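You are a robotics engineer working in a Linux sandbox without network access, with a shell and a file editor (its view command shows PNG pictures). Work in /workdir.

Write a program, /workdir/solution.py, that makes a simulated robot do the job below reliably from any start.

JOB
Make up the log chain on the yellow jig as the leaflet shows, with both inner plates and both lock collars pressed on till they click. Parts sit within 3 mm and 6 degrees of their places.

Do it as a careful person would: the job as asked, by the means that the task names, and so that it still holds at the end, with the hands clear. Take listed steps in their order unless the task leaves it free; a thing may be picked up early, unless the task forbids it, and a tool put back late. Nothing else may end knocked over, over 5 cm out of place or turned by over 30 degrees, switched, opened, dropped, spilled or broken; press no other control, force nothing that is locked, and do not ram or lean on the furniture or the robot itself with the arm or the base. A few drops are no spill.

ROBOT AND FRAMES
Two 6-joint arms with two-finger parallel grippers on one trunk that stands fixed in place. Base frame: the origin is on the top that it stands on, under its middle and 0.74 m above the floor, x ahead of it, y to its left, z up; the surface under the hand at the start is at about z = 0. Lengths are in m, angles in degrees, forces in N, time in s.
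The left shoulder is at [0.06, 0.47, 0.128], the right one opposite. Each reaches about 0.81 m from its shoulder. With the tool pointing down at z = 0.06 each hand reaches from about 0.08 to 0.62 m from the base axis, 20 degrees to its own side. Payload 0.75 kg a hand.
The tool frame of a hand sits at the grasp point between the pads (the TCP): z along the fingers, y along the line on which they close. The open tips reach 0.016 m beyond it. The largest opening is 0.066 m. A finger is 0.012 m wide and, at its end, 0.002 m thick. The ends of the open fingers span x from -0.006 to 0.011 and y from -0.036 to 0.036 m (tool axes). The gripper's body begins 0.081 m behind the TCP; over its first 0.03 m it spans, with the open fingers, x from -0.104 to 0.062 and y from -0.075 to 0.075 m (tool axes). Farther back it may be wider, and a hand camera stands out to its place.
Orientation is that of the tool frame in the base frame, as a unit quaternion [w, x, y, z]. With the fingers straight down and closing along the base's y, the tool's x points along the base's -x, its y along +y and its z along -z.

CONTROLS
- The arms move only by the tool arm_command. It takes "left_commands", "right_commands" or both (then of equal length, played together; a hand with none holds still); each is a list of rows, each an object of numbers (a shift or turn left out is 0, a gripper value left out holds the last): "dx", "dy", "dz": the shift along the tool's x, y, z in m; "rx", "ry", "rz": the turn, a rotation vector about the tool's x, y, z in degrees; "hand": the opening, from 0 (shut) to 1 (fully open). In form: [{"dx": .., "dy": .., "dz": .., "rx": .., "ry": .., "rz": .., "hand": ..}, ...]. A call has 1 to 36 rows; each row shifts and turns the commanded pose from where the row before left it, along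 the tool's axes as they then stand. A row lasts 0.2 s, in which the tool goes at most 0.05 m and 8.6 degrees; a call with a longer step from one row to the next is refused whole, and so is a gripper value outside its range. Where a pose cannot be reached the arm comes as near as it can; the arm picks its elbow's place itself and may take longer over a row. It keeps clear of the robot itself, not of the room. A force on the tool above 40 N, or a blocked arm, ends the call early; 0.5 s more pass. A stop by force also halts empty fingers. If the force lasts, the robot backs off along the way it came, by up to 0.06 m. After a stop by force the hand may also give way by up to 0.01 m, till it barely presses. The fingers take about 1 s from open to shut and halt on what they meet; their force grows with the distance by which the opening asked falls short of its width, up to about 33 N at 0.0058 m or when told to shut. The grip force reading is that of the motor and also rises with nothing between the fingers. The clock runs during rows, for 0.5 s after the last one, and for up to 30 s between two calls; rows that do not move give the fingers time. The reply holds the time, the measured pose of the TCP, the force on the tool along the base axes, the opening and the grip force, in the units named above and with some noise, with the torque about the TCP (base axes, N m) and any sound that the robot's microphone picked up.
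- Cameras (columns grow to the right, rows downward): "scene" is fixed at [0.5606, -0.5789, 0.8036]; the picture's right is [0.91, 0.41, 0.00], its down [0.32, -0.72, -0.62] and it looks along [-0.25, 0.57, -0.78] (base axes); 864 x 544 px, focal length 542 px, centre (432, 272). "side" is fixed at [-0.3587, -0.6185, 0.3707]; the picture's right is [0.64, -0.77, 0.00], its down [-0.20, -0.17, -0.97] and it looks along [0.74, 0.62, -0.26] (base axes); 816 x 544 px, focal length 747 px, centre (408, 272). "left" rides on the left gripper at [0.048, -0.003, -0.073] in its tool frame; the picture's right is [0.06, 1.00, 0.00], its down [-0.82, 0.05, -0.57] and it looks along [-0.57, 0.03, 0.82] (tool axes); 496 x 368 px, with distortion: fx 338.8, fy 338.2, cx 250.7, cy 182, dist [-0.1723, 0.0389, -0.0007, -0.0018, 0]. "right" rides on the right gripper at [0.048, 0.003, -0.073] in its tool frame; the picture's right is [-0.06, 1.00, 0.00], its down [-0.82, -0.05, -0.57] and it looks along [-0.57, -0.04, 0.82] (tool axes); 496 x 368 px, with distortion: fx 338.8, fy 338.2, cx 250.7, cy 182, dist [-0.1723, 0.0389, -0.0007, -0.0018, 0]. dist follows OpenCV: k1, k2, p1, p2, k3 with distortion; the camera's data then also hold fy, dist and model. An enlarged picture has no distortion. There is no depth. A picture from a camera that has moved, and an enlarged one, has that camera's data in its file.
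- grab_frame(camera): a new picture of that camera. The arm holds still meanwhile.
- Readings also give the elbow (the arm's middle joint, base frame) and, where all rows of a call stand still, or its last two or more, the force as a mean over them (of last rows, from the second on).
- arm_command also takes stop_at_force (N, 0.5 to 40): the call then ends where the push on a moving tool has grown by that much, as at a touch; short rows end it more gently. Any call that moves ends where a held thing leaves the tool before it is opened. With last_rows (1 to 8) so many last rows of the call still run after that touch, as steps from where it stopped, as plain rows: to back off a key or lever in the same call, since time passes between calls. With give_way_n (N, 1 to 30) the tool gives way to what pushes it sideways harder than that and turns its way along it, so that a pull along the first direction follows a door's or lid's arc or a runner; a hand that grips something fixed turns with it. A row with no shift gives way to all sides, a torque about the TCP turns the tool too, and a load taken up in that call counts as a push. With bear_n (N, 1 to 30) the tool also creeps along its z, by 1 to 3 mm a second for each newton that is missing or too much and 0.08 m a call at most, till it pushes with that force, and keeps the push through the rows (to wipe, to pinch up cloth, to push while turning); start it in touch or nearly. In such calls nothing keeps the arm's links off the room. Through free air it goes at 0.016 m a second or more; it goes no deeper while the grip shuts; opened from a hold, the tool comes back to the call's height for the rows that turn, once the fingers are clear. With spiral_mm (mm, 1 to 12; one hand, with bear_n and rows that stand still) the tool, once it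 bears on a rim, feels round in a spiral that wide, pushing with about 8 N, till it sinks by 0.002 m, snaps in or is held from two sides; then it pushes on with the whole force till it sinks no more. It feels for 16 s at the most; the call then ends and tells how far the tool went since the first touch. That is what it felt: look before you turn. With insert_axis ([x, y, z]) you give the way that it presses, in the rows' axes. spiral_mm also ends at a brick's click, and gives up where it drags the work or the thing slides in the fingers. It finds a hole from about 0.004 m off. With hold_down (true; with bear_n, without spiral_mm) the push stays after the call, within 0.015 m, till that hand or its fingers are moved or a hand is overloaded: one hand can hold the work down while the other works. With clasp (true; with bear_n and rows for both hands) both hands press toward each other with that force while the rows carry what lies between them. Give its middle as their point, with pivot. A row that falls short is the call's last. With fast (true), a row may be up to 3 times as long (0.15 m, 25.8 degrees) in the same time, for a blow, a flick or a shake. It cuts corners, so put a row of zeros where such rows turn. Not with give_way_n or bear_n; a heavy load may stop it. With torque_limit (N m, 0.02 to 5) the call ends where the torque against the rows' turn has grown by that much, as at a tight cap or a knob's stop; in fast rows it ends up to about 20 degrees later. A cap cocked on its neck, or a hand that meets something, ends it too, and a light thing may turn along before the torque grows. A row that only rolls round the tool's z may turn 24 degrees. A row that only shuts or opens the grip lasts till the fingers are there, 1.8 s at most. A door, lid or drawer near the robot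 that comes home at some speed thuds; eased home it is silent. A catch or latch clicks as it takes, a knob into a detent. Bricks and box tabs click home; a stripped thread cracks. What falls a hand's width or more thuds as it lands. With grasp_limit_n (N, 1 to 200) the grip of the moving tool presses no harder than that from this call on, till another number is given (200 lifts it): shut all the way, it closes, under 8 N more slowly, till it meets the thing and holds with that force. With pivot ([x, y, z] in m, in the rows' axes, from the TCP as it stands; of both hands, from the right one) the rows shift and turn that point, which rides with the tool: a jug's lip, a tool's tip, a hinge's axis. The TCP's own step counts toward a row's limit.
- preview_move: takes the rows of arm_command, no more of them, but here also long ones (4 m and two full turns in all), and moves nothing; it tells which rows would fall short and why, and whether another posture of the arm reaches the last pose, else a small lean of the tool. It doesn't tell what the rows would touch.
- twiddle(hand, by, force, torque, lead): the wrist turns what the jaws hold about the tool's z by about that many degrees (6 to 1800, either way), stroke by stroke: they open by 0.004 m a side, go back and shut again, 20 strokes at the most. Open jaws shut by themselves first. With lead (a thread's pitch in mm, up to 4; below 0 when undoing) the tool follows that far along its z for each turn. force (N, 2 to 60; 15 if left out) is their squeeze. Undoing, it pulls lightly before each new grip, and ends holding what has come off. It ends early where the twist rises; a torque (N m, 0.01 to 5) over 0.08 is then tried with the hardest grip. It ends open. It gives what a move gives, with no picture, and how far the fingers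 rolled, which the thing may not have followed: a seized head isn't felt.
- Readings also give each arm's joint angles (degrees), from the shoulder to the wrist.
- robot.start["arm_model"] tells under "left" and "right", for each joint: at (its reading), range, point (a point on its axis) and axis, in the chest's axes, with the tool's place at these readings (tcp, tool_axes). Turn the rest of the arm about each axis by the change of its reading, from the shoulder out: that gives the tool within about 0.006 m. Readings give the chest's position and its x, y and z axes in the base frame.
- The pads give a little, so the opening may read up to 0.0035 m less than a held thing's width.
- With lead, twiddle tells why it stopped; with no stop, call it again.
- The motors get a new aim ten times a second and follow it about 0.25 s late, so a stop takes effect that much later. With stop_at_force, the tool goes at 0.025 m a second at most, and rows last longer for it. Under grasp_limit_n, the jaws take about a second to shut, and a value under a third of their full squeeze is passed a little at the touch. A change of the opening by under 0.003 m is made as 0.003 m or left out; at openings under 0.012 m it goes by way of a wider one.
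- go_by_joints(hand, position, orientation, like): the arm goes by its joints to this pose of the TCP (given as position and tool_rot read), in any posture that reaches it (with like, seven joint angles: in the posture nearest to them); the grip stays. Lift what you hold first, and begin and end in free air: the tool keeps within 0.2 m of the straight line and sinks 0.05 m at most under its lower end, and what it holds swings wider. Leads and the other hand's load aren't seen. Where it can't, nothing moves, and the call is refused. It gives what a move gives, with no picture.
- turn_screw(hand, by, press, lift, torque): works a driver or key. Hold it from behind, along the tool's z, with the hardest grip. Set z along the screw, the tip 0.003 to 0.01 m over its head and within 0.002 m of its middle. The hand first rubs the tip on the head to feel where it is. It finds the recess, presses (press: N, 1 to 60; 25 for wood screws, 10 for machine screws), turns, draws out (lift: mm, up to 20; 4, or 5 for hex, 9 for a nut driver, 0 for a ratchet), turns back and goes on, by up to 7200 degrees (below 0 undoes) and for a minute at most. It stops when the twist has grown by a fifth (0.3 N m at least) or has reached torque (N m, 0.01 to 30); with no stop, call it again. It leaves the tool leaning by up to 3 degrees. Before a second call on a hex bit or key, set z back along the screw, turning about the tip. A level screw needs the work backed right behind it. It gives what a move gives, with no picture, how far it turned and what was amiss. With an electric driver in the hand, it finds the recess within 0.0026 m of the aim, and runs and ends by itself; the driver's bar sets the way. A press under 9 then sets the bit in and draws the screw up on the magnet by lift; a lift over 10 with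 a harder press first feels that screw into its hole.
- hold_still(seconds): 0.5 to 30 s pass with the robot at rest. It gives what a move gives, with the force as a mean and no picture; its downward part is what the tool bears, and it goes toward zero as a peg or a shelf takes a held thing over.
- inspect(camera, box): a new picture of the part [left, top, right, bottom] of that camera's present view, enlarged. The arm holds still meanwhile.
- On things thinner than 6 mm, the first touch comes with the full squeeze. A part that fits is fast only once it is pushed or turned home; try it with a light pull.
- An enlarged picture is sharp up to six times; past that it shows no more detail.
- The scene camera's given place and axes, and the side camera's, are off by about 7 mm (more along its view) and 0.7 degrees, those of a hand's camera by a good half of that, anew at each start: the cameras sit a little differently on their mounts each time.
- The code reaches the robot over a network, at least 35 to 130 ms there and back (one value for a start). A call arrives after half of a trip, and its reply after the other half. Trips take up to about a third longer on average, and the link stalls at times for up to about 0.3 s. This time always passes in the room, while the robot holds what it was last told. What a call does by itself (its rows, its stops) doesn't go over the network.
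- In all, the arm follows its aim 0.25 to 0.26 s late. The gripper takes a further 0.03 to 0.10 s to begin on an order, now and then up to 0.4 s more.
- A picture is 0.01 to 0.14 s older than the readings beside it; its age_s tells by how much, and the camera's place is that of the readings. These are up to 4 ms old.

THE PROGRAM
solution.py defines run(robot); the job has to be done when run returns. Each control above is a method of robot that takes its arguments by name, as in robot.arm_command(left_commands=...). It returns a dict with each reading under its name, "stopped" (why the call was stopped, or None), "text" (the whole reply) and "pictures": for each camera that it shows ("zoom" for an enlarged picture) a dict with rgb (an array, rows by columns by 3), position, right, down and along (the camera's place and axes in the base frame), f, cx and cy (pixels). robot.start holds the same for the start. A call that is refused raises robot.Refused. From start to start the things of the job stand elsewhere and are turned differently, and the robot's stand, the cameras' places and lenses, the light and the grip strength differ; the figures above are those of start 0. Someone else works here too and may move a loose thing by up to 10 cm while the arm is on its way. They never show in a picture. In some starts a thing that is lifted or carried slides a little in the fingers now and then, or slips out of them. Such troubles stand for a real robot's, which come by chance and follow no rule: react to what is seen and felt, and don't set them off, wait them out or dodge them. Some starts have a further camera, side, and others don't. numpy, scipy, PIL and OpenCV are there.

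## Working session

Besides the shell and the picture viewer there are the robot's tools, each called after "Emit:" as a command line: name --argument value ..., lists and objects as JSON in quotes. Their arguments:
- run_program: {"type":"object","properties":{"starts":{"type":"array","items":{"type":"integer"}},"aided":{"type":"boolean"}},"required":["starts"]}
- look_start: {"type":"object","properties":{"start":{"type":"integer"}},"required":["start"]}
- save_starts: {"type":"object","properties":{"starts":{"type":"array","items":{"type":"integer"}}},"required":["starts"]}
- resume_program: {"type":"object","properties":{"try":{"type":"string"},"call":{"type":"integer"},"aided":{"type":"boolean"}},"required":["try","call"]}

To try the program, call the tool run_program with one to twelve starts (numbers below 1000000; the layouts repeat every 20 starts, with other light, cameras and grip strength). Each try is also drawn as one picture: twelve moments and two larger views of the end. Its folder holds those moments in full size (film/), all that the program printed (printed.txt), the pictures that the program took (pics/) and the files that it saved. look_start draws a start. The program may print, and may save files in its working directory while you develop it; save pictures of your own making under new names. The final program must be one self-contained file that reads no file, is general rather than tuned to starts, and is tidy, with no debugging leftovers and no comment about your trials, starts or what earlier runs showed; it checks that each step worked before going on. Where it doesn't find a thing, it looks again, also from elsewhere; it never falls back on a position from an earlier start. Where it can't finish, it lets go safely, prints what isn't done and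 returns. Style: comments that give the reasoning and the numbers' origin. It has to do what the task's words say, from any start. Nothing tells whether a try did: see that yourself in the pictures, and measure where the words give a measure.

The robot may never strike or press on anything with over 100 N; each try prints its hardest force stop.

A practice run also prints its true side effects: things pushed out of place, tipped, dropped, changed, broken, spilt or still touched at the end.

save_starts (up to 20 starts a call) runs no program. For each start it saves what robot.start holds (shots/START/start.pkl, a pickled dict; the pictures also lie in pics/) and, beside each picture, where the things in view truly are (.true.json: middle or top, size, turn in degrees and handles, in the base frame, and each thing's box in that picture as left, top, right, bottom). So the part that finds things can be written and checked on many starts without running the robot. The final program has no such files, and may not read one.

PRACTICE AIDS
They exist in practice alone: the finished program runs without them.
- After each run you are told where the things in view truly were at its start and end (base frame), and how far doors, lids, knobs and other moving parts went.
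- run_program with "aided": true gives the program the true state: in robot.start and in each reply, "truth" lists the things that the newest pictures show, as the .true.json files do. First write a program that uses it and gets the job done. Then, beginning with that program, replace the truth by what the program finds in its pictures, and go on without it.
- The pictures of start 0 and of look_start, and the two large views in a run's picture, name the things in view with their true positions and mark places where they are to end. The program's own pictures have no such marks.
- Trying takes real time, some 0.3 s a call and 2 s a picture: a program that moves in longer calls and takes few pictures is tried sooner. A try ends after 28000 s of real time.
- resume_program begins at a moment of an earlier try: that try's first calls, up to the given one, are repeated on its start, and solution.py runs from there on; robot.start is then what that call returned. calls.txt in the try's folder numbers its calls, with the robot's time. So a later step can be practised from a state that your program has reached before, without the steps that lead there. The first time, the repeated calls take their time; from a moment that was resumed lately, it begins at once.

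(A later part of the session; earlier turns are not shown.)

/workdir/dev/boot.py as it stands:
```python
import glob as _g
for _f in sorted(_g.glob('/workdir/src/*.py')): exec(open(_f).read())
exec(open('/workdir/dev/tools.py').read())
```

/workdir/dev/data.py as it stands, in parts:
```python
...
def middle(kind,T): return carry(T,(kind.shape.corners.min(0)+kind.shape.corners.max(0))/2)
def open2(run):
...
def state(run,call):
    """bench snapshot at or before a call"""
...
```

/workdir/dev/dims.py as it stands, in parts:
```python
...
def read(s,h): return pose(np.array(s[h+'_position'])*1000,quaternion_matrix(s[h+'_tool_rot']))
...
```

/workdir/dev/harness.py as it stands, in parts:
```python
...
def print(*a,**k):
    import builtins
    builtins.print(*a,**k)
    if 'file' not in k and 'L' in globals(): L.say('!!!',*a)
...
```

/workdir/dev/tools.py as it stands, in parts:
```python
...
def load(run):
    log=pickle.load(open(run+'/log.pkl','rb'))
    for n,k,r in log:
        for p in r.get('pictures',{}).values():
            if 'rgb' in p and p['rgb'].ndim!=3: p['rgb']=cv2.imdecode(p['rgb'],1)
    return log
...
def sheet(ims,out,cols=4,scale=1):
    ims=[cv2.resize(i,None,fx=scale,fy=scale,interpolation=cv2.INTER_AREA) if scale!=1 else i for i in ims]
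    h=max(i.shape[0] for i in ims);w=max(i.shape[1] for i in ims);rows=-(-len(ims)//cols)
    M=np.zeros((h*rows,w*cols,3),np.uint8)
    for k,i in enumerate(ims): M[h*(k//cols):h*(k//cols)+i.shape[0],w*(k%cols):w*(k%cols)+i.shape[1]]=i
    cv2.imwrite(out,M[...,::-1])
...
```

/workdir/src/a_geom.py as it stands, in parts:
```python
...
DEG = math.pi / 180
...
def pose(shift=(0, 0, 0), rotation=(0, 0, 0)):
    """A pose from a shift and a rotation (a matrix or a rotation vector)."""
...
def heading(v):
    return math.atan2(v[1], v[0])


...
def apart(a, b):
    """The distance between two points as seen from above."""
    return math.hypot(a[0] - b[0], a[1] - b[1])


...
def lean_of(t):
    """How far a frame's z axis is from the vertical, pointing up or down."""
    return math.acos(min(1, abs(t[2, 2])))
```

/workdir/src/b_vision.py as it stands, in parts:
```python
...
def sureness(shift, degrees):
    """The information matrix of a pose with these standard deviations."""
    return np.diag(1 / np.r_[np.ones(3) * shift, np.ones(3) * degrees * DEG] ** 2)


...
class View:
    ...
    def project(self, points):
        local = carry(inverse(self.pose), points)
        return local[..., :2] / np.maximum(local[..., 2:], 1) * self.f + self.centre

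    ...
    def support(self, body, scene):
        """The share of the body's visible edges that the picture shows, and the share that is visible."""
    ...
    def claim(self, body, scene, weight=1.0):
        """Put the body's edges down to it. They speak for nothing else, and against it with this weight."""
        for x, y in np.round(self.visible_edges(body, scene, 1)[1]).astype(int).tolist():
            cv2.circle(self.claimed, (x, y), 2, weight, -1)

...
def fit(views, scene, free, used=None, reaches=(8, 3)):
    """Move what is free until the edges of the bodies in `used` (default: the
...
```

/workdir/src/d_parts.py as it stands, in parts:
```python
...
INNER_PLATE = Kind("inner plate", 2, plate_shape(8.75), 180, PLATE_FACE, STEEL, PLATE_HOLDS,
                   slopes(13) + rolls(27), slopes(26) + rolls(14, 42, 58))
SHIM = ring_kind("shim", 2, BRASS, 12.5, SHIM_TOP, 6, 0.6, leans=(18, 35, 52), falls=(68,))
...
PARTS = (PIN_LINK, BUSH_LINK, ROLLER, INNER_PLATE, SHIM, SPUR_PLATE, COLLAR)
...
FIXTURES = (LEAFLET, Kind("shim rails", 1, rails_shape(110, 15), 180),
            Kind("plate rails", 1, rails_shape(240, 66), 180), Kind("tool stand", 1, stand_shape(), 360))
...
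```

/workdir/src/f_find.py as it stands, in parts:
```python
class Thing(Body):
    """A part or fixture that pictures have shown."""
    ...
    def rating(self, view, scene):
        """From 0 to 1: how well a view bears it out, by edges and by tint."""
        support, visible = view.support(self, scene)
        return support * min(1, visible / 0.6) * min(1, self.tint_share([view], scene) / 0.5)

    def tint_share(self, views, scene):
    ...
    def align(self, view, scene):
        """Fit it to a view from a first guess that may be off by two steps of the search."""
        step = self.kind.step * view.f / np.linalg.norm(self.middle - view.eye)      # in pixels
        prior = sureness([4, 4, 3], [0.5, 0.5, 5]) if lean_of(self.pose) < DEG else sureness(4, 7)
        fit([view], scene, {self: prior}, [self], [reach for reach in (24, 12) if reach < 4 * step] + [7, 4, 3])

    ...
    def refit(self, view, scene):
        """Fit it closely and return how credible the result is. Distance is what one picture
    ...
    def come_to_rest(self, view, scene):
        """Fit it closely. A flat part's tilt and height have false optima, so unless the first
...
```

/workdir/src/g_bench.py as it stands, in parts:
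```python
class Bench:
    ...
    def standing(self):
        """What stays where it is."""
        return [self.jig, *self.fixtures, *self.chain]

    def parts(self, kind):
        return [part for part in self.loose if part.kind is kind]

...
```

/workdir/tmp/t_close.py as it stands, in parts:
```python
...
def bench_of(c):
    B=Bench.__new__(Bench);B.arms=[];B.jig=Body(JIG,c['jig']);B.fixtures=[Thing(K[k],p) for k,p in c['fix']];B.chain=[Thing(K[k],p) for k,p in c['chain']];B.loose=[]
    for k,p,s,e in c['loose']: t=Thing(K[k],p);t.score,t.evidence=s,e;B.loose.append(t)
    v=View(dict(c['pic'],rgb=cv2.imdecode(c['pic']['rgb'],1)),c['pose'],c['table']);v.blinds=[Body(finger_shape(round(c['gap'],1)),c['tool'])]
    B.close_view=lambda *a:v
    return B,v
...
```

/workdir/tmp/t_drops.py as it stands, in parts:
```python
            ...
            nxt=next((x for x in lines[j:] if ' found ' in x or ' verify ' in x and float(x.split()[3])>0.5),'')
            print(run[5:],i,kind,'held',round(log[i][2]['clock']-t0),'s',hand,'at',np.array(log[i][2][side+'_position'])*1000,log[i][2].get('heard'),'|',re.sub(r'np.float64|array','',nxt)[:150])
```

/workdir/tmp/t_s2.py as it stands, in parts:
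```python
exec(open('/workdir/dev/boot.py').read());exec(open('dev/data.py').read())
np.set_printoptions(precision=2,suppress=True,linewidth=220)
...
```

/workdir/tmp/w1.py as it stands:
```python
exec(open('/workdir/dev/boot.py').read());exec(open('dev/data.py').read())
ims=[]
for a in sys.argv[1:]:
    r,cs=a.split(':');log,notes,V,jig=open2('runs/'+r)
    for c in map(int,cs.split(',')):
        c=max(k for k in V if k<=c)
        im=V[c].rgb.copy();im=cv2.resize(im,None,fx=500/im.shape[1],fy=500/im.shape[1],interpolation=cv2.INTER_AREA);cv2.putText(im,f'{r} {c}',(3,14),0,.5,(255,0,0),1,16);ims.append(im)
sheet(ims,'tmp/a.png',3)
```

```bash
cd /workdir; export OPENBLAS_NUM_THREADS=1; f(){ awk -v a=$2 -v b=$3 '$1>=a && $1<=b' runs/020_start$1/trace.txt | sed 's/np.float64//g;s/array//g' | cut -c1-190; }; f 30 336 360;f 30 395 410; echo; f 37 284 312; python3 tmp/w1.py 020_start30:343,347,406 020_start37:289,299,307
```

```text
339 612s   ## None ['heard: snap']
339 613s  pressed True at [-0.15 -0.31 -1.69] F [ 1.6 -2.8 24.5]
340 615s === advance shim 2
340 615s grip 1.20 right [383. -80.  12.] lean 10 partlean 20 gap 35.00 tips 10.38 q [ 55.  47.  66. -11.  64.  85.] cpu 0.37
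343 624s  close [('shim', 0.63, 385.7, -81.1, 5.8, 24), ('lock c', 0.65, 389.3, -82.2, 6.0, 0)]
343 624s grip 1.48 right [386. -81.   6.] lean 14 partlean 24 gap 35.00 tips 3.07 q [  57.   45.   72.  -15.   57. -101.] cpu 0.77
346 637s  settle 0.28
347 637s !!! shim: it isn't between the fingers
348 642s === advance shim 2
352 652s  close [('lock c', 0.55, 390.0, -82.4, 6.0, 0), ('shim', 0.77, 382.6, -79.9, 12.3, 21)]
352 652s found [(([383., -80.,  12.]), 21, 1.77), (([545., 216.,   0.]), 0, 0.77)]
352 652s grip 1.23 right [383. -80.  12.] lean 11 partlean 21 gap 35.00 tips 9.57 q [ 56.  47.  66. -12.  64.  68.] cpu 0.36
354 657s  close [('lock c', 0.55, 390.0, -82.4, 6.0, 0), ('shim', 0.63, 385.7, -81.1, 5.5, 23)]
354 657s grip 1.41 right [386. -81.   6.] lean 13 partlean 23 gap 35.00 tips 2.28 q [ 57.  44.  72. -14.  56. -92.] cpu 0.80
358 673s  settle 0.77
359 673s !!! shim: it isn't between the fingers
360 678s === advance shim 2
397 785s  close [('lock c', 0.54, 390.1, -82.3, 6.0, 0), ('shim', 0.78, 382.5, -80.0, 12.6, 21)]
397 785s found [(([383., -80.,  13.]), 21, 1.78), (([545., 216.,   0.]), 0, 0.77)]
397 785s grip 1.22 right [383. -80.  13.] lean 11 partlean 21 gap 35.00 tips 9.87 q [ 56.  47.  65. -12.  65.  68.] cpu 0.33
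399 791s  close [('lock c', 0.54, 390.1, -82.3, 6.0, 0), ('shim', 0.64, 383.6, -80.4, 9.4, 21)]
399 791s grip 1.27 right [384. -80.   9.] lean 11 partlean 21 gap 35.00 tips 7.08 q [ 56.  46.  68. -12.  61. -96.] cpu 0.18
402 804s  settle 0.53
403 804s  last look [-0.83  0.81  2.26]
404 806s  settle 0.31
406 809s  lower short -0.06 miss 0.90 F [1.  1.1 1.7]
407 810s  gap 0 -> 23.80 28.2
409 812s  in hand 0.68 [ 6.86 -0.1  12.98] [-10.48   1.77 -56.3 ] gap 23.80
409 812s placing ((1.16), ([304.,   1.,  51.]))

286 475s   ## None ['heard: snap']
286 476s  pressed True at [ 0.59 -0.45 -2.11] F [-1.2  0.  20.9]
287 478s === advance inner plate 1
287 478s grip 3.84 right [ 361. -248.   14.] lean 0 partlean 0 gap 41.60 tips 12.00 q [ 35.  25. 100.   4.  53. -57.] cpu 0.09
289 480s  close [('spur p', 0.58, 444.2, -173.3, 14.0, 14)]
289 480s !!! inner plate: it isn't where it was
289 480s === advance inner plate 1
293 492s  close []
297 503s  close [('spur p', 0.59, 443.9, -174.7, 14.2, 15), ('inner ', 0.43, 360.5, -247.6, 14.0, 0)]
297 503s found [(([ 360., -248.,   14.]), 0, 1.43)]
297 503s grip 3.84 right [ 360. -248.   14.] lean 0 partlean 0 gap 41.60 tips 12.00 q [ 35.  25. 101.   4.  53. -57.] cpu 0.09
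299 509s  close [('spur p', 0.6, 444.5, -173.5, 13.9, 14)]
299 509s !!! inner plate: it isn't where it was
299 509s === advance inner plate 1
305 527s  close [('spur p', 0.6, 444.5, -173.5, 13.9, 14), ('inner ', 0.41, 360.7, -247.7, 14.0, 0)]
305 527s found [(([ 361., -248.,   14.]), 0, 1.41)]
305 527s grip 3.84 right [ 361. -248.   14.] lean 0 partlean 0 gap 41.60 tips 12.00 q [ 35.  25. 100.   4.  53. -57.] cpu 0.10
307 533s  close [('spur p', 0.59, 444.2, -172.9, 13.8, 14)]
307 533s !!! inner plate: it isn't where it was
307 533s === advance inner plate 1
311 544s  close []
```

View /workdir/tmp/a.png

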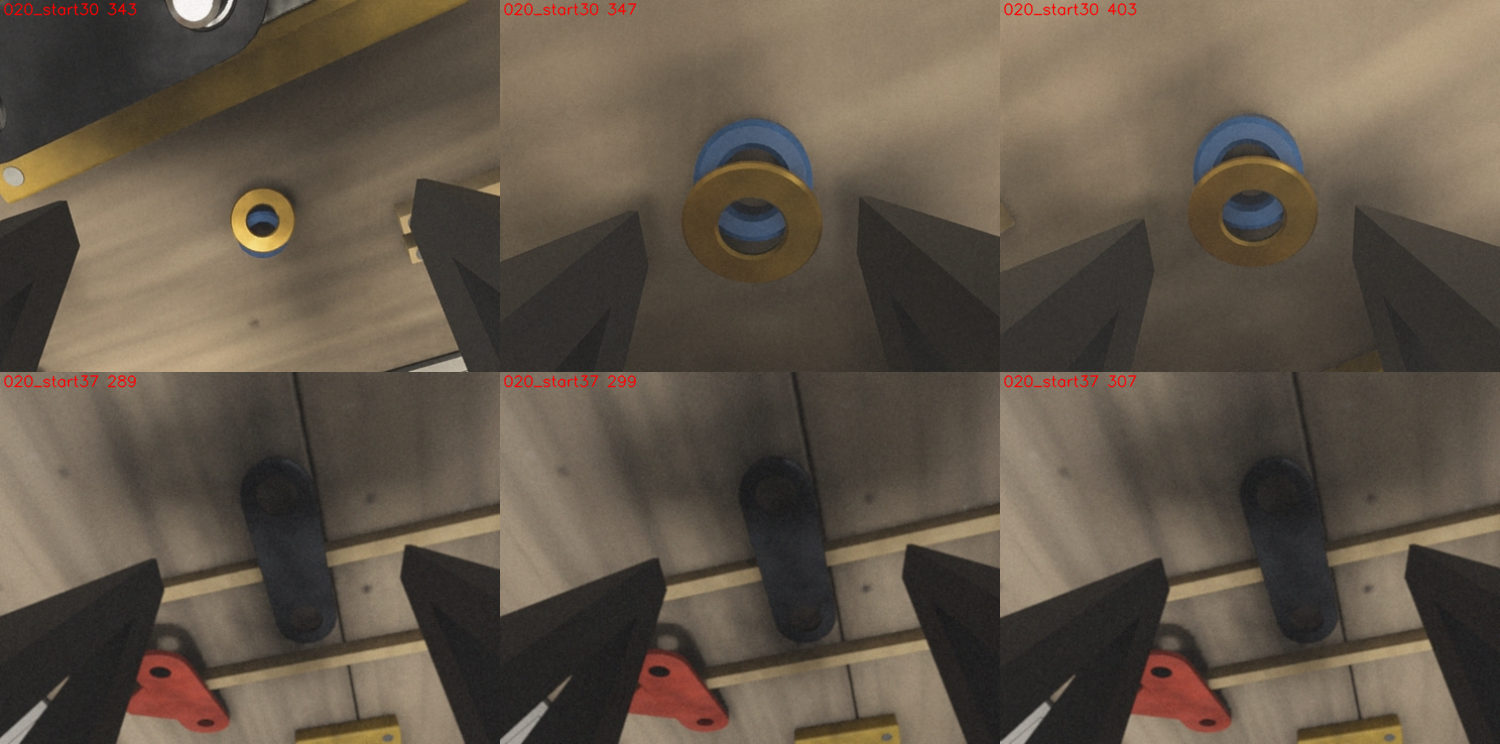

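```bash
cd /workdir; export OPENBLAS_NUM_THREADS=1; cat > tmp/t_d1.py <<'E'
exec(open('/workdir/dev/boot.py').read());exec(open('dev/data.py').read())
np.set_printoptions(precision=2,suppress=True,linewidth=220)
run='runs/020_start30';log,notes,V,jig=open2(run)
K={k.name:k for k in PARTS}
def loose(c):
    n=[n for n in notes if n[1]=='loose' and n[0]<=c][-1]
    return [Thing(K[k],p) for k,p,*_ in n[2]]
B=state(run,340);good=min(B.parts(SHIM),key=lambda p:p.middle[1]).pose
for c in (343,347):
    v=V[c];L_=loose(343);part=min([p for p in L_ if p.kind is SHIM],key=lambda p:p.middle[1]);scene=B.standing()+L_
    print(c,'eye',v.eye,'grain',v.grain,[ (p.kind.name,p.middle) for p in L_ if apart(p.middle,part.middle)<30])
    p0=part.pose
    part.pose=good;print(' good',part.refit(v,scene),part.middle,lean_of(part.pose)/DEG,v.support(part,scene))
    part.pose=p0
    fit([v], scene, {part: sureness([2, 2, 0.5], [0.5, 0.5, 2])}, [part], (16, 8, 4));print(' fit',part.middle,v.support(part,scene))
    part.come_to_rest(v,scene);print(' rest',part.middle,lean_of(part.pose)/DEG,v.support(part,scene))
run='runs/020_start37';log,notes,V,jig=open2(run);B=state(run,288)
print([ (t['name'],np.array(t['centre'])*1000,t['yaw'],t['tilt']) for t in log[289][2]['truth'] if t['name']=='inner plate'])
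part=B.parts(INNER_PLATE)[0];print(part.middle,heading(part.pose[:3,0])/DEG,part.score,part.evidence)
ims=[]
for c in (289,297,305):
    v=V[c];p0=part.pose;scene=B.standing()+B.loose
    print(c,v.grain,v.support(part,scene),part.rating(v,scene),part.tint_share([v],scene));part.come_to_rest(v,scene);print(part.middle,lean_of(part.pose)/DEG,v.support(part,scene),part.rating(v,scene))
    g=v.rgb;v.rgb=np.clip((g/255.)**0.5*300-30,0,255).astype(np.uint8);px=v.project(part.middle).astype(int)
    ims+=[v.rgb[max(0,px[1]-130):px[1]+130,max(0,px[0]-130):px[0]+130].repeat(2,0).repeat(2,1)];part.pose=p0
sheet(ims,'tmp/a.png',3)
E
python3 tmp/t_d1.py; awk '$1>=311 && $1<=335' runs/020_start37/trace.txt | sed 's/np.float64//g;s/array//g' | cut -c1-190
```

```text
343 eye [298.77 -51.38 182.46] grain 1.0832264423370361 [('shim', array([385.75, -81.11,   5.76])), ('lock collar', array([389.27, -82.2 ,   6.  ]))]
 good 0.7017516597753334 [386.06 -81.17   5.28] 21.899118650253165 (0.6392243935039538, np.float64(0.5513513513513514))
 fit [385.68 -81.08   6.05] (0.6686628855903017, np.float64(0.6054054054054054))
 rest [385.72 -81.08   5.97] 25.301951186863914 (0.6760348132762097, np.float64(0.6203208556149733))
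347 eye [402.15 -91.89 116.78] grain 1.006303310394287 [('shim', array([385.75, -81.11,   5.76])), ('lock collar', array([389.27, -82.2 ,   6.  ]))]
 good 0.7320155743359442 [383.07 -79.82  13.11] 21.520093351550734 (0.7320155743359442, np.float64(1.0))
 fit [386.65 -80.62   5.88] (0.2052568830848967, np.float64(0.5488215488215489))
 rest [389.1  -81.     6.31] 27.080487979055526 (0.3802943850153056, np.float64(0.7384105960264901))
[('inner plate', array([355., -41.,  49.]), -89.0, 0), ('inner plate', array([ 362., -246.,   14.]), -90.0, 0)]
[ 360.8  -247.81   14.  ] 89.65355018015609 1.5366853752530618 1.6171777867434218
289 1.4284472465515137 (0.322010744821375, np.float64(1.0)) 0.322010744821375 1.0
[ 360.41 -248.31   14.  ] 0.0004955455519630994 (0.40185568926595155, np.float64(1.0)) 0.40185568926595155
297 1.467634677886963 (0.404157520955796, np.float64(1.0)) 0.404157520955796 1.0
[ 360.49 -247.62   14.  ] 0.00010816675286766291 (0.4370834012653587, np.float64(1.0)) 0.4370834012653587
305 1.4459044933319092 (0.4176280063858675, np.float64(1.0)) 0.4176280063858675 1.0
[ 360.66 -247.68   14.  ] 0.00017415517514210799 (0.4187799035248512, np.float64(1.0)) 0.4187799035248512
311 544s  close []
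315 556s  close [('spur p', 0.59, 443.8, -174.5, 14.3, 15), ('inner ', 0.45, 360.5, -247.6, 14.0, 0)]
315 556s found [(([ 360., -248.,   14.]), 0, 1.45)]
315 556s grip 3.84 right [ 360. -248.   14.] lean 0 partlean 0 gap 41.60 tips 12.00 q [ 35.  25. 101.   4.  53. -57.] cpu 0.14
317 562s  close [('spur p', 0.57, 444.1, -173.6, 14.4, 15), ('inner ', 0.41, 360.4, -248.2, 14.0, 0)]
317 562s grip 3.84 right [ 360. -248.   14.] lean 0 partlean 0 gap 41.60 tips 12.00 q [ 35.  25. 101.   4.  53. -57.] cpu 0.09
320 569s  settle 0.86
321 569s  last look [ 0.18 -0.09  0.02]
323 572s  lower short 1.41 miss 0.75 F [-1.5  0.6  8.4]
324 573s  gap 0 -> 31.20 32.8
326 575s  in hand 0.72 [ 3.92  0.01 16.08] [ -0.01   0.25 -57.3 ] gap 31.20
326 575s placing None
326 575s spot [254. -37.  16.] 0 cpu 0.22
329 583s  settle 0.53
331 586s  lower short 0.89 miss 0.55 F [-2.   0.4  8.9]
332 587s  gap 38.60 -> 38.80 0.1
333 588s === advance inner plate 1
333 588s grip 0.04 left [253. -40.   2.] lean 0 partlean 0 gap 41.60 tips 0.00 q [-70.  57.  49.   0.  73.  52.] cpu 0.02
```

View /workdir/tmp/a.png

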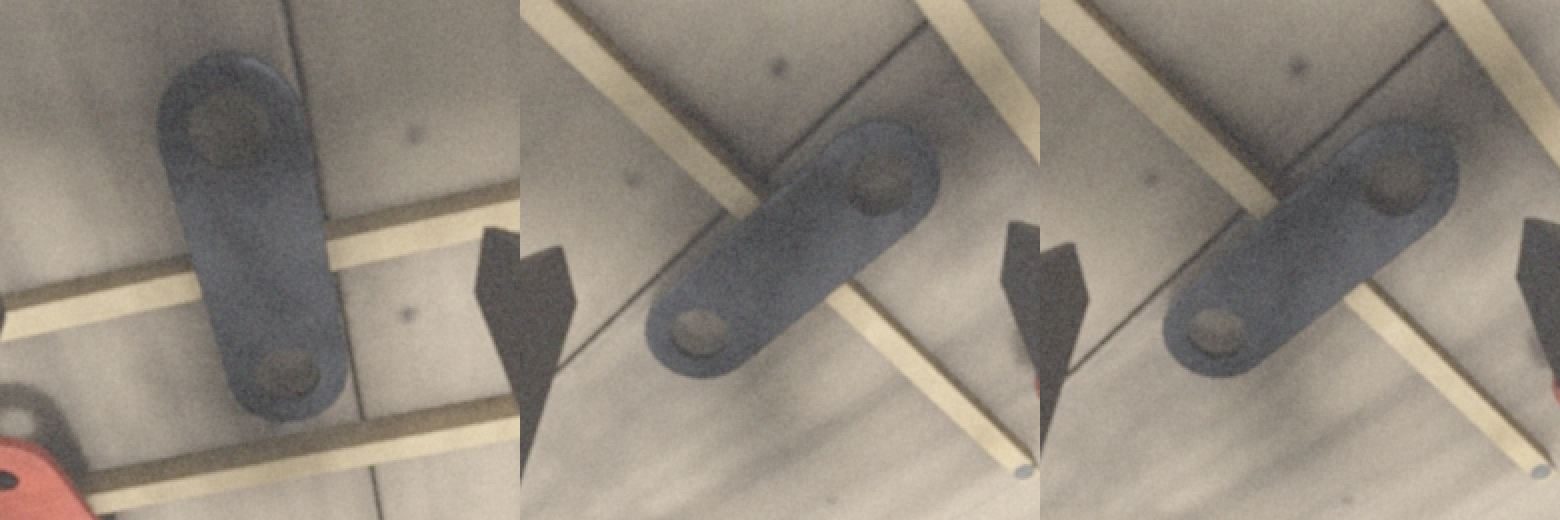

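```bash
cd /workdir; cat tmp/t_close.py; echo; cat tmp/t_last.py; cat dev/tools.py
```

```text
import sys,time
exec(open('/workdir/dev/boot.py').read());exec(open('dev/data.py').read())
K={k.name:k for k in PARTS+FIXTURES}
def bench_of(c):
    B=Bench.__new__(Bench);B.arms=[];B.jig=Body(JIG,c['jig']);B.fixtures=[Thing(K[k],p) for k,p in c['fix']];B.chain=[Thing(K[k],p) for k,p in c['chain']];B.loose=[]
    for k,p,s,e in c['loose']: t=Thing(K[k],p);t.score,t.evidence=s,e;B.loose.append(t)
    v=View(dict(c['pic'],rgb=cv2.imdecode(c['pic']['rgb'],1)),c['pose'],c['table']);v.blinds=[Body(finger_shape(round(c['gap'],1)),c['tool'])]
    B.close_view=lambda *a:v
    return B,v
def one(c):
    B,v=bench_of(c);part=B.loose[c['target']];m0=part.middle.copy();l0=lean_of(part.pose)/DEG;t=time.process_time();before=list(B.loose)
    try: B.look_closely(part,1,1);ok=True
    except Setback: ok=False
    t=time.process_time()-t;s=''
    near=[p for p in B.loose if p is part or p not in before]
    tr=min([(apart(T[1],m0),T) for T in c['truth'] if T[0]==part.kind.name],key=lambda x:x[0],default=None)
    flag=not ok
    for p in near:
        T=min([T for T in c['truth'] if T[0]==p.kind.name],key=lambda T:apart(T[1],p.middle),default=None)
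        mid=middle(p.kind,p.pose);l=lean_of(p.pose)/DEG
        if T is None: s+=f' [{p.kind.name} FALSE? {p.middle.round()} {p.score%1:.2f}]';flag=True;continue
        tl=min(T[2],180-T[2]);d=mid-T[1]
        flag|=abs(d[2])>2.5 or abs(l-tl)>5 or np.hypot(*d[:2])>6
        s+=f' [{"" if p is part else "NEW "+p.kind.name} {p.score%1:.2f} d{d.round(1)} lean {l:.0f}/{tl:.0f}]'
    return flag,f"{c['run']}:{c['call']} {part.kind.name} was {m0.round()} l{l0:.0f} "+('' if ok else f'REJECT true {tr and (round(tr[0]),tr[1][1].round(),tr[1][2])}')+s+f' {t:.1f}s',t
if __name__=='__main__':
    C=pickle.load(open(sys.argv[1],'rb'))
    if len(sys.argv)>2: C=[c for c in C if any(f"{c['run']}:{c['call']}".startswith(a) for a in sys.argv[2:])]
    import multiprocessing as mp
    with mp.Pool(2) as P: R=P.map(one,C,4)
    for f,s,t in R:
        if f or len(sys.argv)>2: print(s)
    print(len(R),'cpu mean %.1f'%np.mean([r[2] for r in R]));open('tmp/close_all.txt','w').write('\n'.join(r[1] for r in R))

import sys
src=open('/workdir/tmp/t_close.py').read().split("def one")[0];exec(src)
def one(c):
    B,v=bench_of(c);part=min(B.loose,key=lambda p:np.linalg.norm(p.middle-carry(c['tool'],PINCH+Z*20)));m0=part.middle.copy();l0=lean_of(part.pose)/DEG;t=time.process_time()
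    class A: look=lambda *a:v
    J=Job(B)
    try: r=J.last_look(Grip(0,A,part,part.kind.holds[0],np.eye(4),0));res='same' if r is not None else 'CHANGED'
    except Setback: res='GONE'
    T=min([T for T in c['truth'] if T[0]==part.kind.name],key=lambda T:apart(T[1],m0),default=None)
    l=lean_of(part.pose)/DEG;tl=min(T[2],180-T[2]) if T else -1;d=middle(part.kind,part.pose)-T[1] if T else np.zeros(3)
    return res!='same' or abs(d[2])>2.5 or abs(l-tl)>5,f"{c['run']}:{c['call']} {part.kind.name} was {m0.round()} l{l0:.0f} {res} {v.support(part,B.standing()+B.loose)[0]:.2f} d{d.round(1)} lean {l:.0f}/{tl:.0f} {time.process_time()-t:.1f}s"
C=pickle.load(open(sys.argv[1],'rb'))
import multiprocessing as mp
with mp.Pool(2) as P: R=P.map(one,C,4)
for f,s in R:
    if f: print(s)
print(len(R))
import pickle,glob,os,sys
np.set_printoptions(precision=2,suppress=True,linewidth=200)
def load(run):
    log=pickle.load(open(run+'/log.pkl','rb'))
    for n,k,r in log:
        for p in r.get('pictures',{}).values():
            if 'rgb' in p and p['rgb'].ndim!=3: p['rgb']=cv2.imdecode(p['rgb'],1)
    return log
def given(p): return pose(np.array(p['position'])*1000,nearest_rotation(np.c_[p['right'],p['down'],p['along']]))
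def overlay(v,scene,s=1,spacing=4,text=''):
    im=cv2.resize(v.rgb,None,fx=s,fy=s,interpolation=cv2.INTER_CUBIC).copy()
    for b in list(scene):
        _,px,nn,_=v.visible_edges(b,scene,spacing)
        if not len(px): continue
        wh,w=v.edge_candidates(px,nn,3); g=np.max(w*np.exp(-.5*(wh/.9)**2),axis=1)
        for p,x in zip((px+.5)*s-.5,g): cv2.circle(im,(int(p[0]*16),int(p[1]*16)),int(10+3*s),(0,255,0) if x>.4 else (255,0,0),-1,16,4)
    cv2.putText(im,text,(3,14),0,.45,(255,255,0),1,16)
    return im
def sheet(ims,out,cols=4,scale=1):
    ims=[cv2.resize(i,None,fx=scale,fy=scale,interpolation=cv2.INTER_AREA) if scale!=1 else i for i in ims]
    h=max(i.shape[0] for i in ims);w=max(i.shape[1] for i in ims);rows=-(-len(ims)//cols)
    M=np.zeros((h*rows,w*cols,3),np.uint8)
    for k,i in enumerate(ims): M[h*(k//cols):h*(k//cols)+i.shape[0],w*(k%cols):w*(k%cols)+i.shape[1]]=i
    cv2.imwrite(out,M[...,::-1])
def rectify(v,z,x0,x1,y0,y1,res):
    xs=np.arange(x1,x0,-res);ys=np.arange(y1,y0,-res)
    P=np.stack(np.broadcast_arrays(xs[:,None],ys[None],z),-1)
    return cv2.remap(v.rgb,v.project(P).astype(np.float32),None,cv2.INTER_CUBIC)
```

```bash
cd /workdir; ls -la tmp/*.pkl; grep -l "pickle.dump" tmp/*.py; cat tmp/mk_close.py 2>/dev/null; df -h . | tail -1; du -sh runs
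```

```text
-rw-r--r-- 1 agent agent 67141074 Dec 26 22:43 tmp/close1.pkl
-rw-r--r-- 1 agent agent 83548294 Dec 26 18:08 tmp/items.pkl
-rw-r--r-- 1 agent agent    99234 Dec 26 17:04 tmp/jig0.pkl
-rw-r--r-- 1 agent agent   169958 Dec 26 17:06 tmp/jig1.pkl
-rw-r--r-- 1 agent agent   170643 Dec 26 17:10 tmp/jig2.pkl
-rw-r--r-- 1 agent agent 41125586 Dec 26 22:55 tmp/last1.pkl
-rw-r--r-- 1 agent agent  7467055 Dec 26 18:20 tmp/rows0.pkl
-rw-r--r-- 1 agent agent  6235518 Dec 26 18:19 tmp/rows1.pkl
-rw-r--r-- 1 agent agent     4667 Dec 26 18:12 tmp/scene_true.pkl
-rw-r--r-- 1 agent agent 48635901 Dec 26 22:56 tmp/ver1.pkl
tmp/j.py
tmp/j2.py
tmp/k2.py
tmp/mk_close.py
tmp/mk_last.py
tmp/mk_ver.py
tmp/t3.py
# collect all close looks of the aided runs into a test set
exec(open('/workdir/dev/boot.py').read());exec(open('dev/data.py').read())
out=[]
for run in sys.argv[2:]:
    log,notes,V,jig=open2(run);tr=open(run+'/trace.txt').read().split('\n')
    if not any(r.get('truth') for _,_,r in log): continue
    tj=true_jig(log[0][2]['truth']);toB=jig.pose@inverse(tj)
    for c in [int(l.split()[0]) for l in tr if '  close [' in l]:
        B=state(run,c-1);v=V[c];prev=[n for n in notes if n[1]=='loose' and n[0]<c][-1]
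        sn=max(k for k in (int(f.split('_')[-1][:-4]) for f in glob.glob(run+'/state_*.pkl')) if k<c)
        loose=[(k,p,s,e) for k,p,s,e in prev[2]] if prev[0]>sn else [(p.kind.name,p.pose,p.score,p.evidence) for p in B.loose]
        K={k.name:k for k in PARTS}
        if not loose: continue
        i=int(np.argmin([np.linalg.norm(v.project(carry(p,K[k].centre))-v.size/2) for k,p,s,e in loose]))
        T=[(NAME[t['name']].name,carry(toB,np.array(t['centre'])*1000),t['tilt'],t['yaw']) for t in log[c][2].get('truth',[]) if t['name'] in NAME]
        pic=dict(log[c][2]['pictures']['zoom']);pic['rgb']=cv2.imencode('.png',pic['rgb'])[1]
        gap=[n[5] for n in notes if n[0]==c and n[1]=='look'][0]
        out.append(dict(run=run[5:],call=c,pic=pic,pose=v.pose,table=v.table,tool=v.blinds[0].pose,gap=gap,jig=jig.pose,fix=[(f.kind.name,f.pose) for f in B.fixtures],chain=[(p.kind.name,p.pose) for p in B.chain],loose=loose,target=i,truth=T))
    print(run,len(out),flush=True)
pickle.dump(out,open(sys.argv[1],'wb'))
/dev/vda        252G  6.8G   75G   9% /
5.0G	runs
```

```bash
cd /workdir; export OPENBLAS_NUM_THREADS=1; python3 tmp/mk_close.py tmp/close2.pkl runs/019_start* runs/020_start* | tail -1; cat > tmp/t_c2.py <<'E'
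import sys
src=open('/workdir/tmp/t_close.py').read().split("def one")[0];exec(src)
# rating of the target in close views, at its best local fit; truly there or not
def one(c):
    B,v=bench_of(c);part=B.loose[c['target']];m0=part.middle.copy();scene=B.standing()
    for body in scene: v.claim(body, scene + B.loose, 1 if body.shape in (kind.shape for kind in FIXTURES) else 0.15)
    g=Thing(part.kind,part.pose);g.align(v,scene);r0=g.rating(v,scene);m1=g.middle
    g.come_to_rest(v,scene+[p for p in B.loose if p is not part]);r1=g.rating(v,scene+[p for p in B.loose if p is not part])
    tr=min([(np.linalg.norm(T[1]-g.middle),T[2]) for T in c['truth'] if T[0]==part.kind.name],default=(999,0))
    return (tr[0]<6,r1,f"{c['run']}:{c['call']} {part.kind.name} ev {part.evidence:.2f} r0 {r0:.2f} r1 {r1:.2f} moved {np.linalg.norm(g.middle-m0):.1f} true {tr[0]:.0f}")
C=pickle.load(open(sys.argv[1],'rb'))
import multiprocessing as mp
with mp.Pool(2) as P: R=P.map(one,C,4)
print(len(R))
for t,r,s in sorted(R):
    if (t and r<0.52) or (not t and r>0.2): print(t,s)
E
time python3 tmp/t_c2.py tmp/close2.pkl
```

```text
runs/020_start25 289Traceback (most recent call last):
  File "/workdir/tmp/mk_close.py", line 7, in <module>
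    tj=true_jig(log[0][2]['truth']);toB=jig.pose@inverse(tj)
  File "<string>", line 25, in true_jig
IndexError: list index out of range
Traceback (most recent call last):
  File "/workdir/tmp/t_c2.py", line 11, in <module>
    C=pickle.load(open(sys.argv[1],'rb'))
                  ~~~~^^^^^^^^^^^^^^^^^^
FileNotFoundError: [Errno 2] No such file or directory: 'tmp/close2.pkl'

real	0m0.281s
user	0m0.236s
sys	0m0.037s
```

```bash
cd /workdir; export OPENBLAS_NUM_THREADS=1; sed -i "s/tj=true_jig(log\[0\]\[2\]\['truth'\])/tj=true_jig(sum((r.get('truth') or [] for _,_,r in log[:90]),[]))/" tmp/mk_close.py tmp/mk_last.py tmp/mk_ver.py; python3 tmp/mk_close.py tmp/close2.pkl runs/019_start* runs/020_start* | tail -1; time python3 tmp/t_c2.py tmp/close2.pkl
```

```text
runs/020_start41 456
456
False 019_start22:559 bush link ev 6.61 r0 0.17 r1 0.23 moved 4.4 true 14
False 020_start41:243 bush link ev 1.00 r0 0.10 r1 0.34 moved 13.6 true 60
False 020_start37:311 inner plate ev 0.09 r0 0.24 r1 0.34 moved 6.7 true 190
False 019_start20:359 inner plate ev 0.20 r0 0.12 r1 0.34 moved 18.0 true 23
False 020_start37:413 shim ev 0.39 r0 0.40 r1 0.36 moved 11.5 true 14
False 020_start37:464 spur plate ev 8.70 r0 0.71 r1 0.55 moved 0.9 true 12
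False 020_start24:399 spur plate ev 0.73 r0 0.10 r1 0.55 moved 15.9 true 12
False 020_start34:384 spur plate ev 1.23 r0 0.59 r1 0.56 moved 1.3 true 12
False 019_start29:468 spur plate ev 1.77 r0 0.61 r1 0.56 moved 12.6 true 13
False 019_start32:404 spur plate ev 1.96 r0 0.65 r1 0.60 moved 0.5 true 13
False 020_start22:647 spur plate ev 1.31 r0 0.65 r1 0.61 moved 0.6 true 13
False 020_start30:343 shim ev 7.50 r0 0.65 r1 0.61 moved 7.6 true 7
False 020_start38:453 spur plate ev 0.70 r0 0.65 r1 0.62 moved 8.2 true 12
False 020_start30:354 shim ev 1.66 r0 0.64 r1 0.62 moved 7.5 true 7
False 020_start41:500 spur plate ev 2.23 r0 0.64 r1 0.62 moved 2.3 true 12
False 020_start30:456 spur plate ev 0.70 r0 0.67 r1 0.63 moved 12.5 true 12
False 020_start30:377 shim ev 1.70 r0 0.64 r1 0.64 moved 8.5 true 7
False 020_start22:645 spur plate ev 0.08 r0 0.68 r1 0.64 moved 0.4 true 13
False 020_start39:420 spur plate ev 3.21 r0 0.68 r1 0.64 moved 1.9 true 13
False 020_start25:371 spur plate ev 0.62 r0 0.67 r1 0.64 moved 8.8 true 14
False 020_start30:399 shim ev 1.70 r0 0.64 r1 0.65 moved 8.0 true 8
False 020_start35:429 spur plate ev 3.69 r0 0.70 r1 0.66 moved 0.4 true 13
False 019_start21:441 spur plate ev 1.44 r0 0.65 r1 0.66 moved 0.6 true 11
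False 019_start39:514 spur plate ev 3.32 r0 0.67 r1 0.67 moved 1.6 true 13
False 020_start30:366 shim ev 1.69 r0 0.66 r1 0.67 moved 7.3 true 7
False 019_start28:425 spur plate ev 1.32 r0 0.66 r1 0.67 moved 2.2 true 12
False 019_start21:439 spur plate ev 0.17 r0 0.64 r1 0.67 moved 18.9 true 11
False 019_start31:418 spur plate ev 1.81 r0 0.70 r1 0.68 moved 0.7 true 12
False 020_start30:388 shim ev 1.65 r0 0.65 r1 0.68 moved 7.6 true 7
False 019_start33:419 spur plate ev 2.21 r0 0.70 r1 0.69 moved 0.4 true 12
False 019_start20:465 spur plate ev 3.61 r0 0.71 r1 0.70 moved 0.8 true 12
False 019_start26:395 spur plate ev 3.76 r0 0.72 r1 0.71 moved 2.6 true 13
False 020_start23:417 spur plate ev 1.62 r0 0.74 r1 0.72 moved 2.9 true 14
False 019_start36:452 spur plate ev 1.82 r0 0.78 r1 0.74 moved 1.4 true 13
False 019_start23:565 spur plate ev 1.49 r0 0.75 r1 0.75 moved 2.7 true 15
False 019_start32:421 spur plate ev 3.15 r0 0.77 r1 0.77 moved 1.0 true 11
False 020_start25:391 spur plate ev 1.90 r0 0.77 r1 0.77 moved 3.3 true 12
False 020_start41:519 spur plate ev 3.44 r0 0.84 r1 0.82 moved 1.6 true 12
False 019_start21:460 spur plate ev 2.70 r0 0.86 r1 0.84 moved 1.3 true 11
True 020_start37:307 inner plate ev 1.10 r0 0.37 r1 0.35 moved 0.4 true 1
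True 020_start37:299 inner plate ev 1.11 r0 0.40 r1 0.38 moved 0.7 true 1
True 020_start37:289 inner plate ev 1.62 r0 0.43 r1 0.40 moved 0.6 true 1
True 020_start37:317 inner plate ev 1.14 r0 0.42 r1 0.41 moved 0.6 true 1
True 020_start37:390 shim ev 1.33 r0 0.41 r1 0.41 moved 1.8 true 1
True 020_start37:305 inner plate ev 0.09 r0 0.43 r1 0.41 moved 4.7 true 0
True 020_start37:297 inner plate ev 0.08 r0 0.43 r1 0.43 moved 4.8 true 0
True 020_start37:315 inner plate ev 0.09 r0 0.44 r1 0.45 moved 5.3 true 1
True 019_start20:208 roller ev 2.04 r0 0.51 r1 0.46 moved 0.5 true 1
True 020_start37:207 roller ev 1.09 r0 0.49 r1 0.47 moved 2.1 true 1
True 020_start24:251 inner plate ev 1.17 r0 0.47 r1 0.47 moved 11.7 true 1
True 019_start26:301 inner plate ev 1.91 r0 0.76 r1 0.49 moved 1.9 true 2
True 020_start24:294 inner plate ev 3.16 r0 0.50 r1 0.49 moved 0.2 true 1
True 020_start37:184 roller ev 1.00 r0 0.54 r1 0.49 moved 1.1 true 1
True 019_start32:264 inner plate ev 0.97 r0 0.31 r1 0.50 moved 8.9 true 0
True 019_start26:107 bush link ev 1.51 r0 0.54 r1 0.50 moved 1.8 true 1
True 020_start37:396 shim ev 1.58 r0 0.50 r1 0.50 moved 0.2 true 0
True 019_start26:185 roller ev 2.81 r0 0.58 r1 0.50 moved 1.1 true 1
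real	1m2.685s
user	2m2.973s
sys	0m0.948s
```

```bash
cd /workdir; export OPENBLAS_NUM_THREADS=1; cat > tmp/t_g.py <<'E'
import sys
src=open('/workdir/tmp/t_close.py').read().split("def one")[0];exec(src)
C=pickle.load(open(sys.argv[1],'rb'));G={}
for c in C[::2]:
    B,v=bench_of(c);G.setdefault((c['run'],tuple(np.round(c['table']).astype(int).tolist())),[]).append((v.grain,v.f,v.size[0]))
for k,g in sorted(G.items(),key=lambda x:np.median(x[1],axis=0)[0]/x[0][1][1]): print(k,np.median(g,axis=0),len(g),'%.1f'%(1000*np.median(g,axis=0)[0]/k[1][1]))
E
python3 tmp/t_g.py tmp/close2.pkl
```

```text
('020_start35', (193, 179, 137)) [  0.76 473.85 496.  ] 6 4.2
('020_start22', (162, 152, 115)) [  0.65 453.55 496.  ] 8 4.3
('019_start39', (179, 158, 115)) [  0.79 366.2  496.  ] 3 5.0
('020_start23', (165, 150, 110)) [  0.77 504.   496.  ] 5 5.1
('020_start24', (142, 122, 86)) [  0.62 471.3  496.  ] 3 5.1
('019_start21', (138, 123, 93)) [  0.63 381.2  496.  ] 7 5.1
('019_start33', (151, 134, 103)) [  0.69 413.55 496.  ] 4 5.2
('020_start39', (179, 158, 115)) [  0.84 465.1  496.  ] 5 5.3
('020_start38', (159, 142, 108)) [  0.79 432.75 496.  ] 6 5.6
('020_start38', (160, 142, 110)) [  0.79 428.75 496.  ] 2 5.6
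('019_start22', (162, 152, 116)) [  0.87 354.35 496.  ] 2 5.7
('019_start21', (159, 141, 109)) [  0.85 384.1  496.  ] 3 6.0
('019_start26', (188, 160, 120)) [  0.97 437.4  496.  ] 4 6.1
('019_start22', (163, 143, 105)) [  0.87 346.6  496.  ] 5 6.1
('020_start22', (163, 143, 105)) [  0.87 467.35 496.  ] 6 6.1
('019_start23', (165, 150, 110)) [  0.92 444.2  496.  ] 4 6.1
('019_start31', (203, 172, 130)) [  1.05 425.35 496.  ] 4 6.1
('019_start28', (172, 149, 111)) [  0.95 455.6  496.  ] 2 6.4
('019_start36', (190, 170, 132)) [  1.1  425.25 496.  ] 4 6.5
('019_start29', (152, 117, 81)) [  0.76 466.7  496.  ] 5 6.5
('019_start28', (175, 137, 93)) [  0.91 441.05 496.  ] 6 6.6
('019_start20', (149, 124, 87)) [  0.82 491.65 496.  ] 6 6.7
('019_start31', (167, 145, 113)) [  0.98 437.1  496.  ] 4 6.8
('019_start36', (163, 141, 110)) [  0.97 469.1  496.  ] 5 6.9
('020_start34', (154, 131, 95)) [  0.9  495.75 496.  ] 2 6.9
('019_start26', (174, 148, 107)) [  1.03 433.45 496.  ] 4 7.0
('020_start25', (122, 112, 90)) [  0.81 482.3  496.  ] 1 7.2
('019_start33', (132, 115, 89)) [  0.83 386.3  496.  ] 5 7.3
('019_start23', (147, 136, 105)) [  0.99 475.8  496.  ] 3 7.3
('019_start20', (147, 123, 88)) [  0.92 375.4  496.  ] 4 7.5
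('020_start30', (149, 130, 96)) [  0.98 392.9  496.  ] 3 7.6
('019_start32', (151, 133, 102)) [  1.01 427.8  496.  ] 2 7.6
('020_start23', (147, 137, 105)) [  1.04 381.5  496.  ] 3 7.6
('020_start41', (144, 128, 102)) [  0.98 400.5  496.  ] 3 7.6
('020_start27', (134, 129, 104)) [  1.01 382.7  496.  ] 10 7.9
('020_start30', (144, 125, 94)) [  1.1 489.8 496. ] 11 8.8
('020_start34', (165, 139, 103)) [  1.26 473.7  496.  ] 5 9.0
('020_start41', (146, 131, 103)) [  1.21 423.6  496.  ] 6 9.3
('020_start37', (161, 142, 111)) [  1.35 467.5  496.  ] 6 9.5
('020_start25', (114, 103, 79)) [  1.  469.5 496. ] 7 9.7
('019_start29', (153, 128, 93)) [  1.25 418.25 496.  ] 4 9.8
('020_start39', (166, 148, 112)) [  1.46 430.9  496.  ] 4 9.8
('020_start27', (151, 131, 103)) [  1.29 349.1  496.  ] 3 9.8
('019_start39', (165, 148, 112)) [  1.52 378.35 496.  ] 10 10.3
('019_start32', (128, 110, 80)) [  1.15 464.4  496.  ] 7 10.5
('020_start35', (133, 121, 95)) [  1.33 376.2  496.  ] 4 11.0
('020_start24', (136, 118, 83)) [  1.4 401.8 496. ] 5 11.8
('020_start37', (123, 110, 88)) [  1.42 377.5  496.  ] 7 12.9
```

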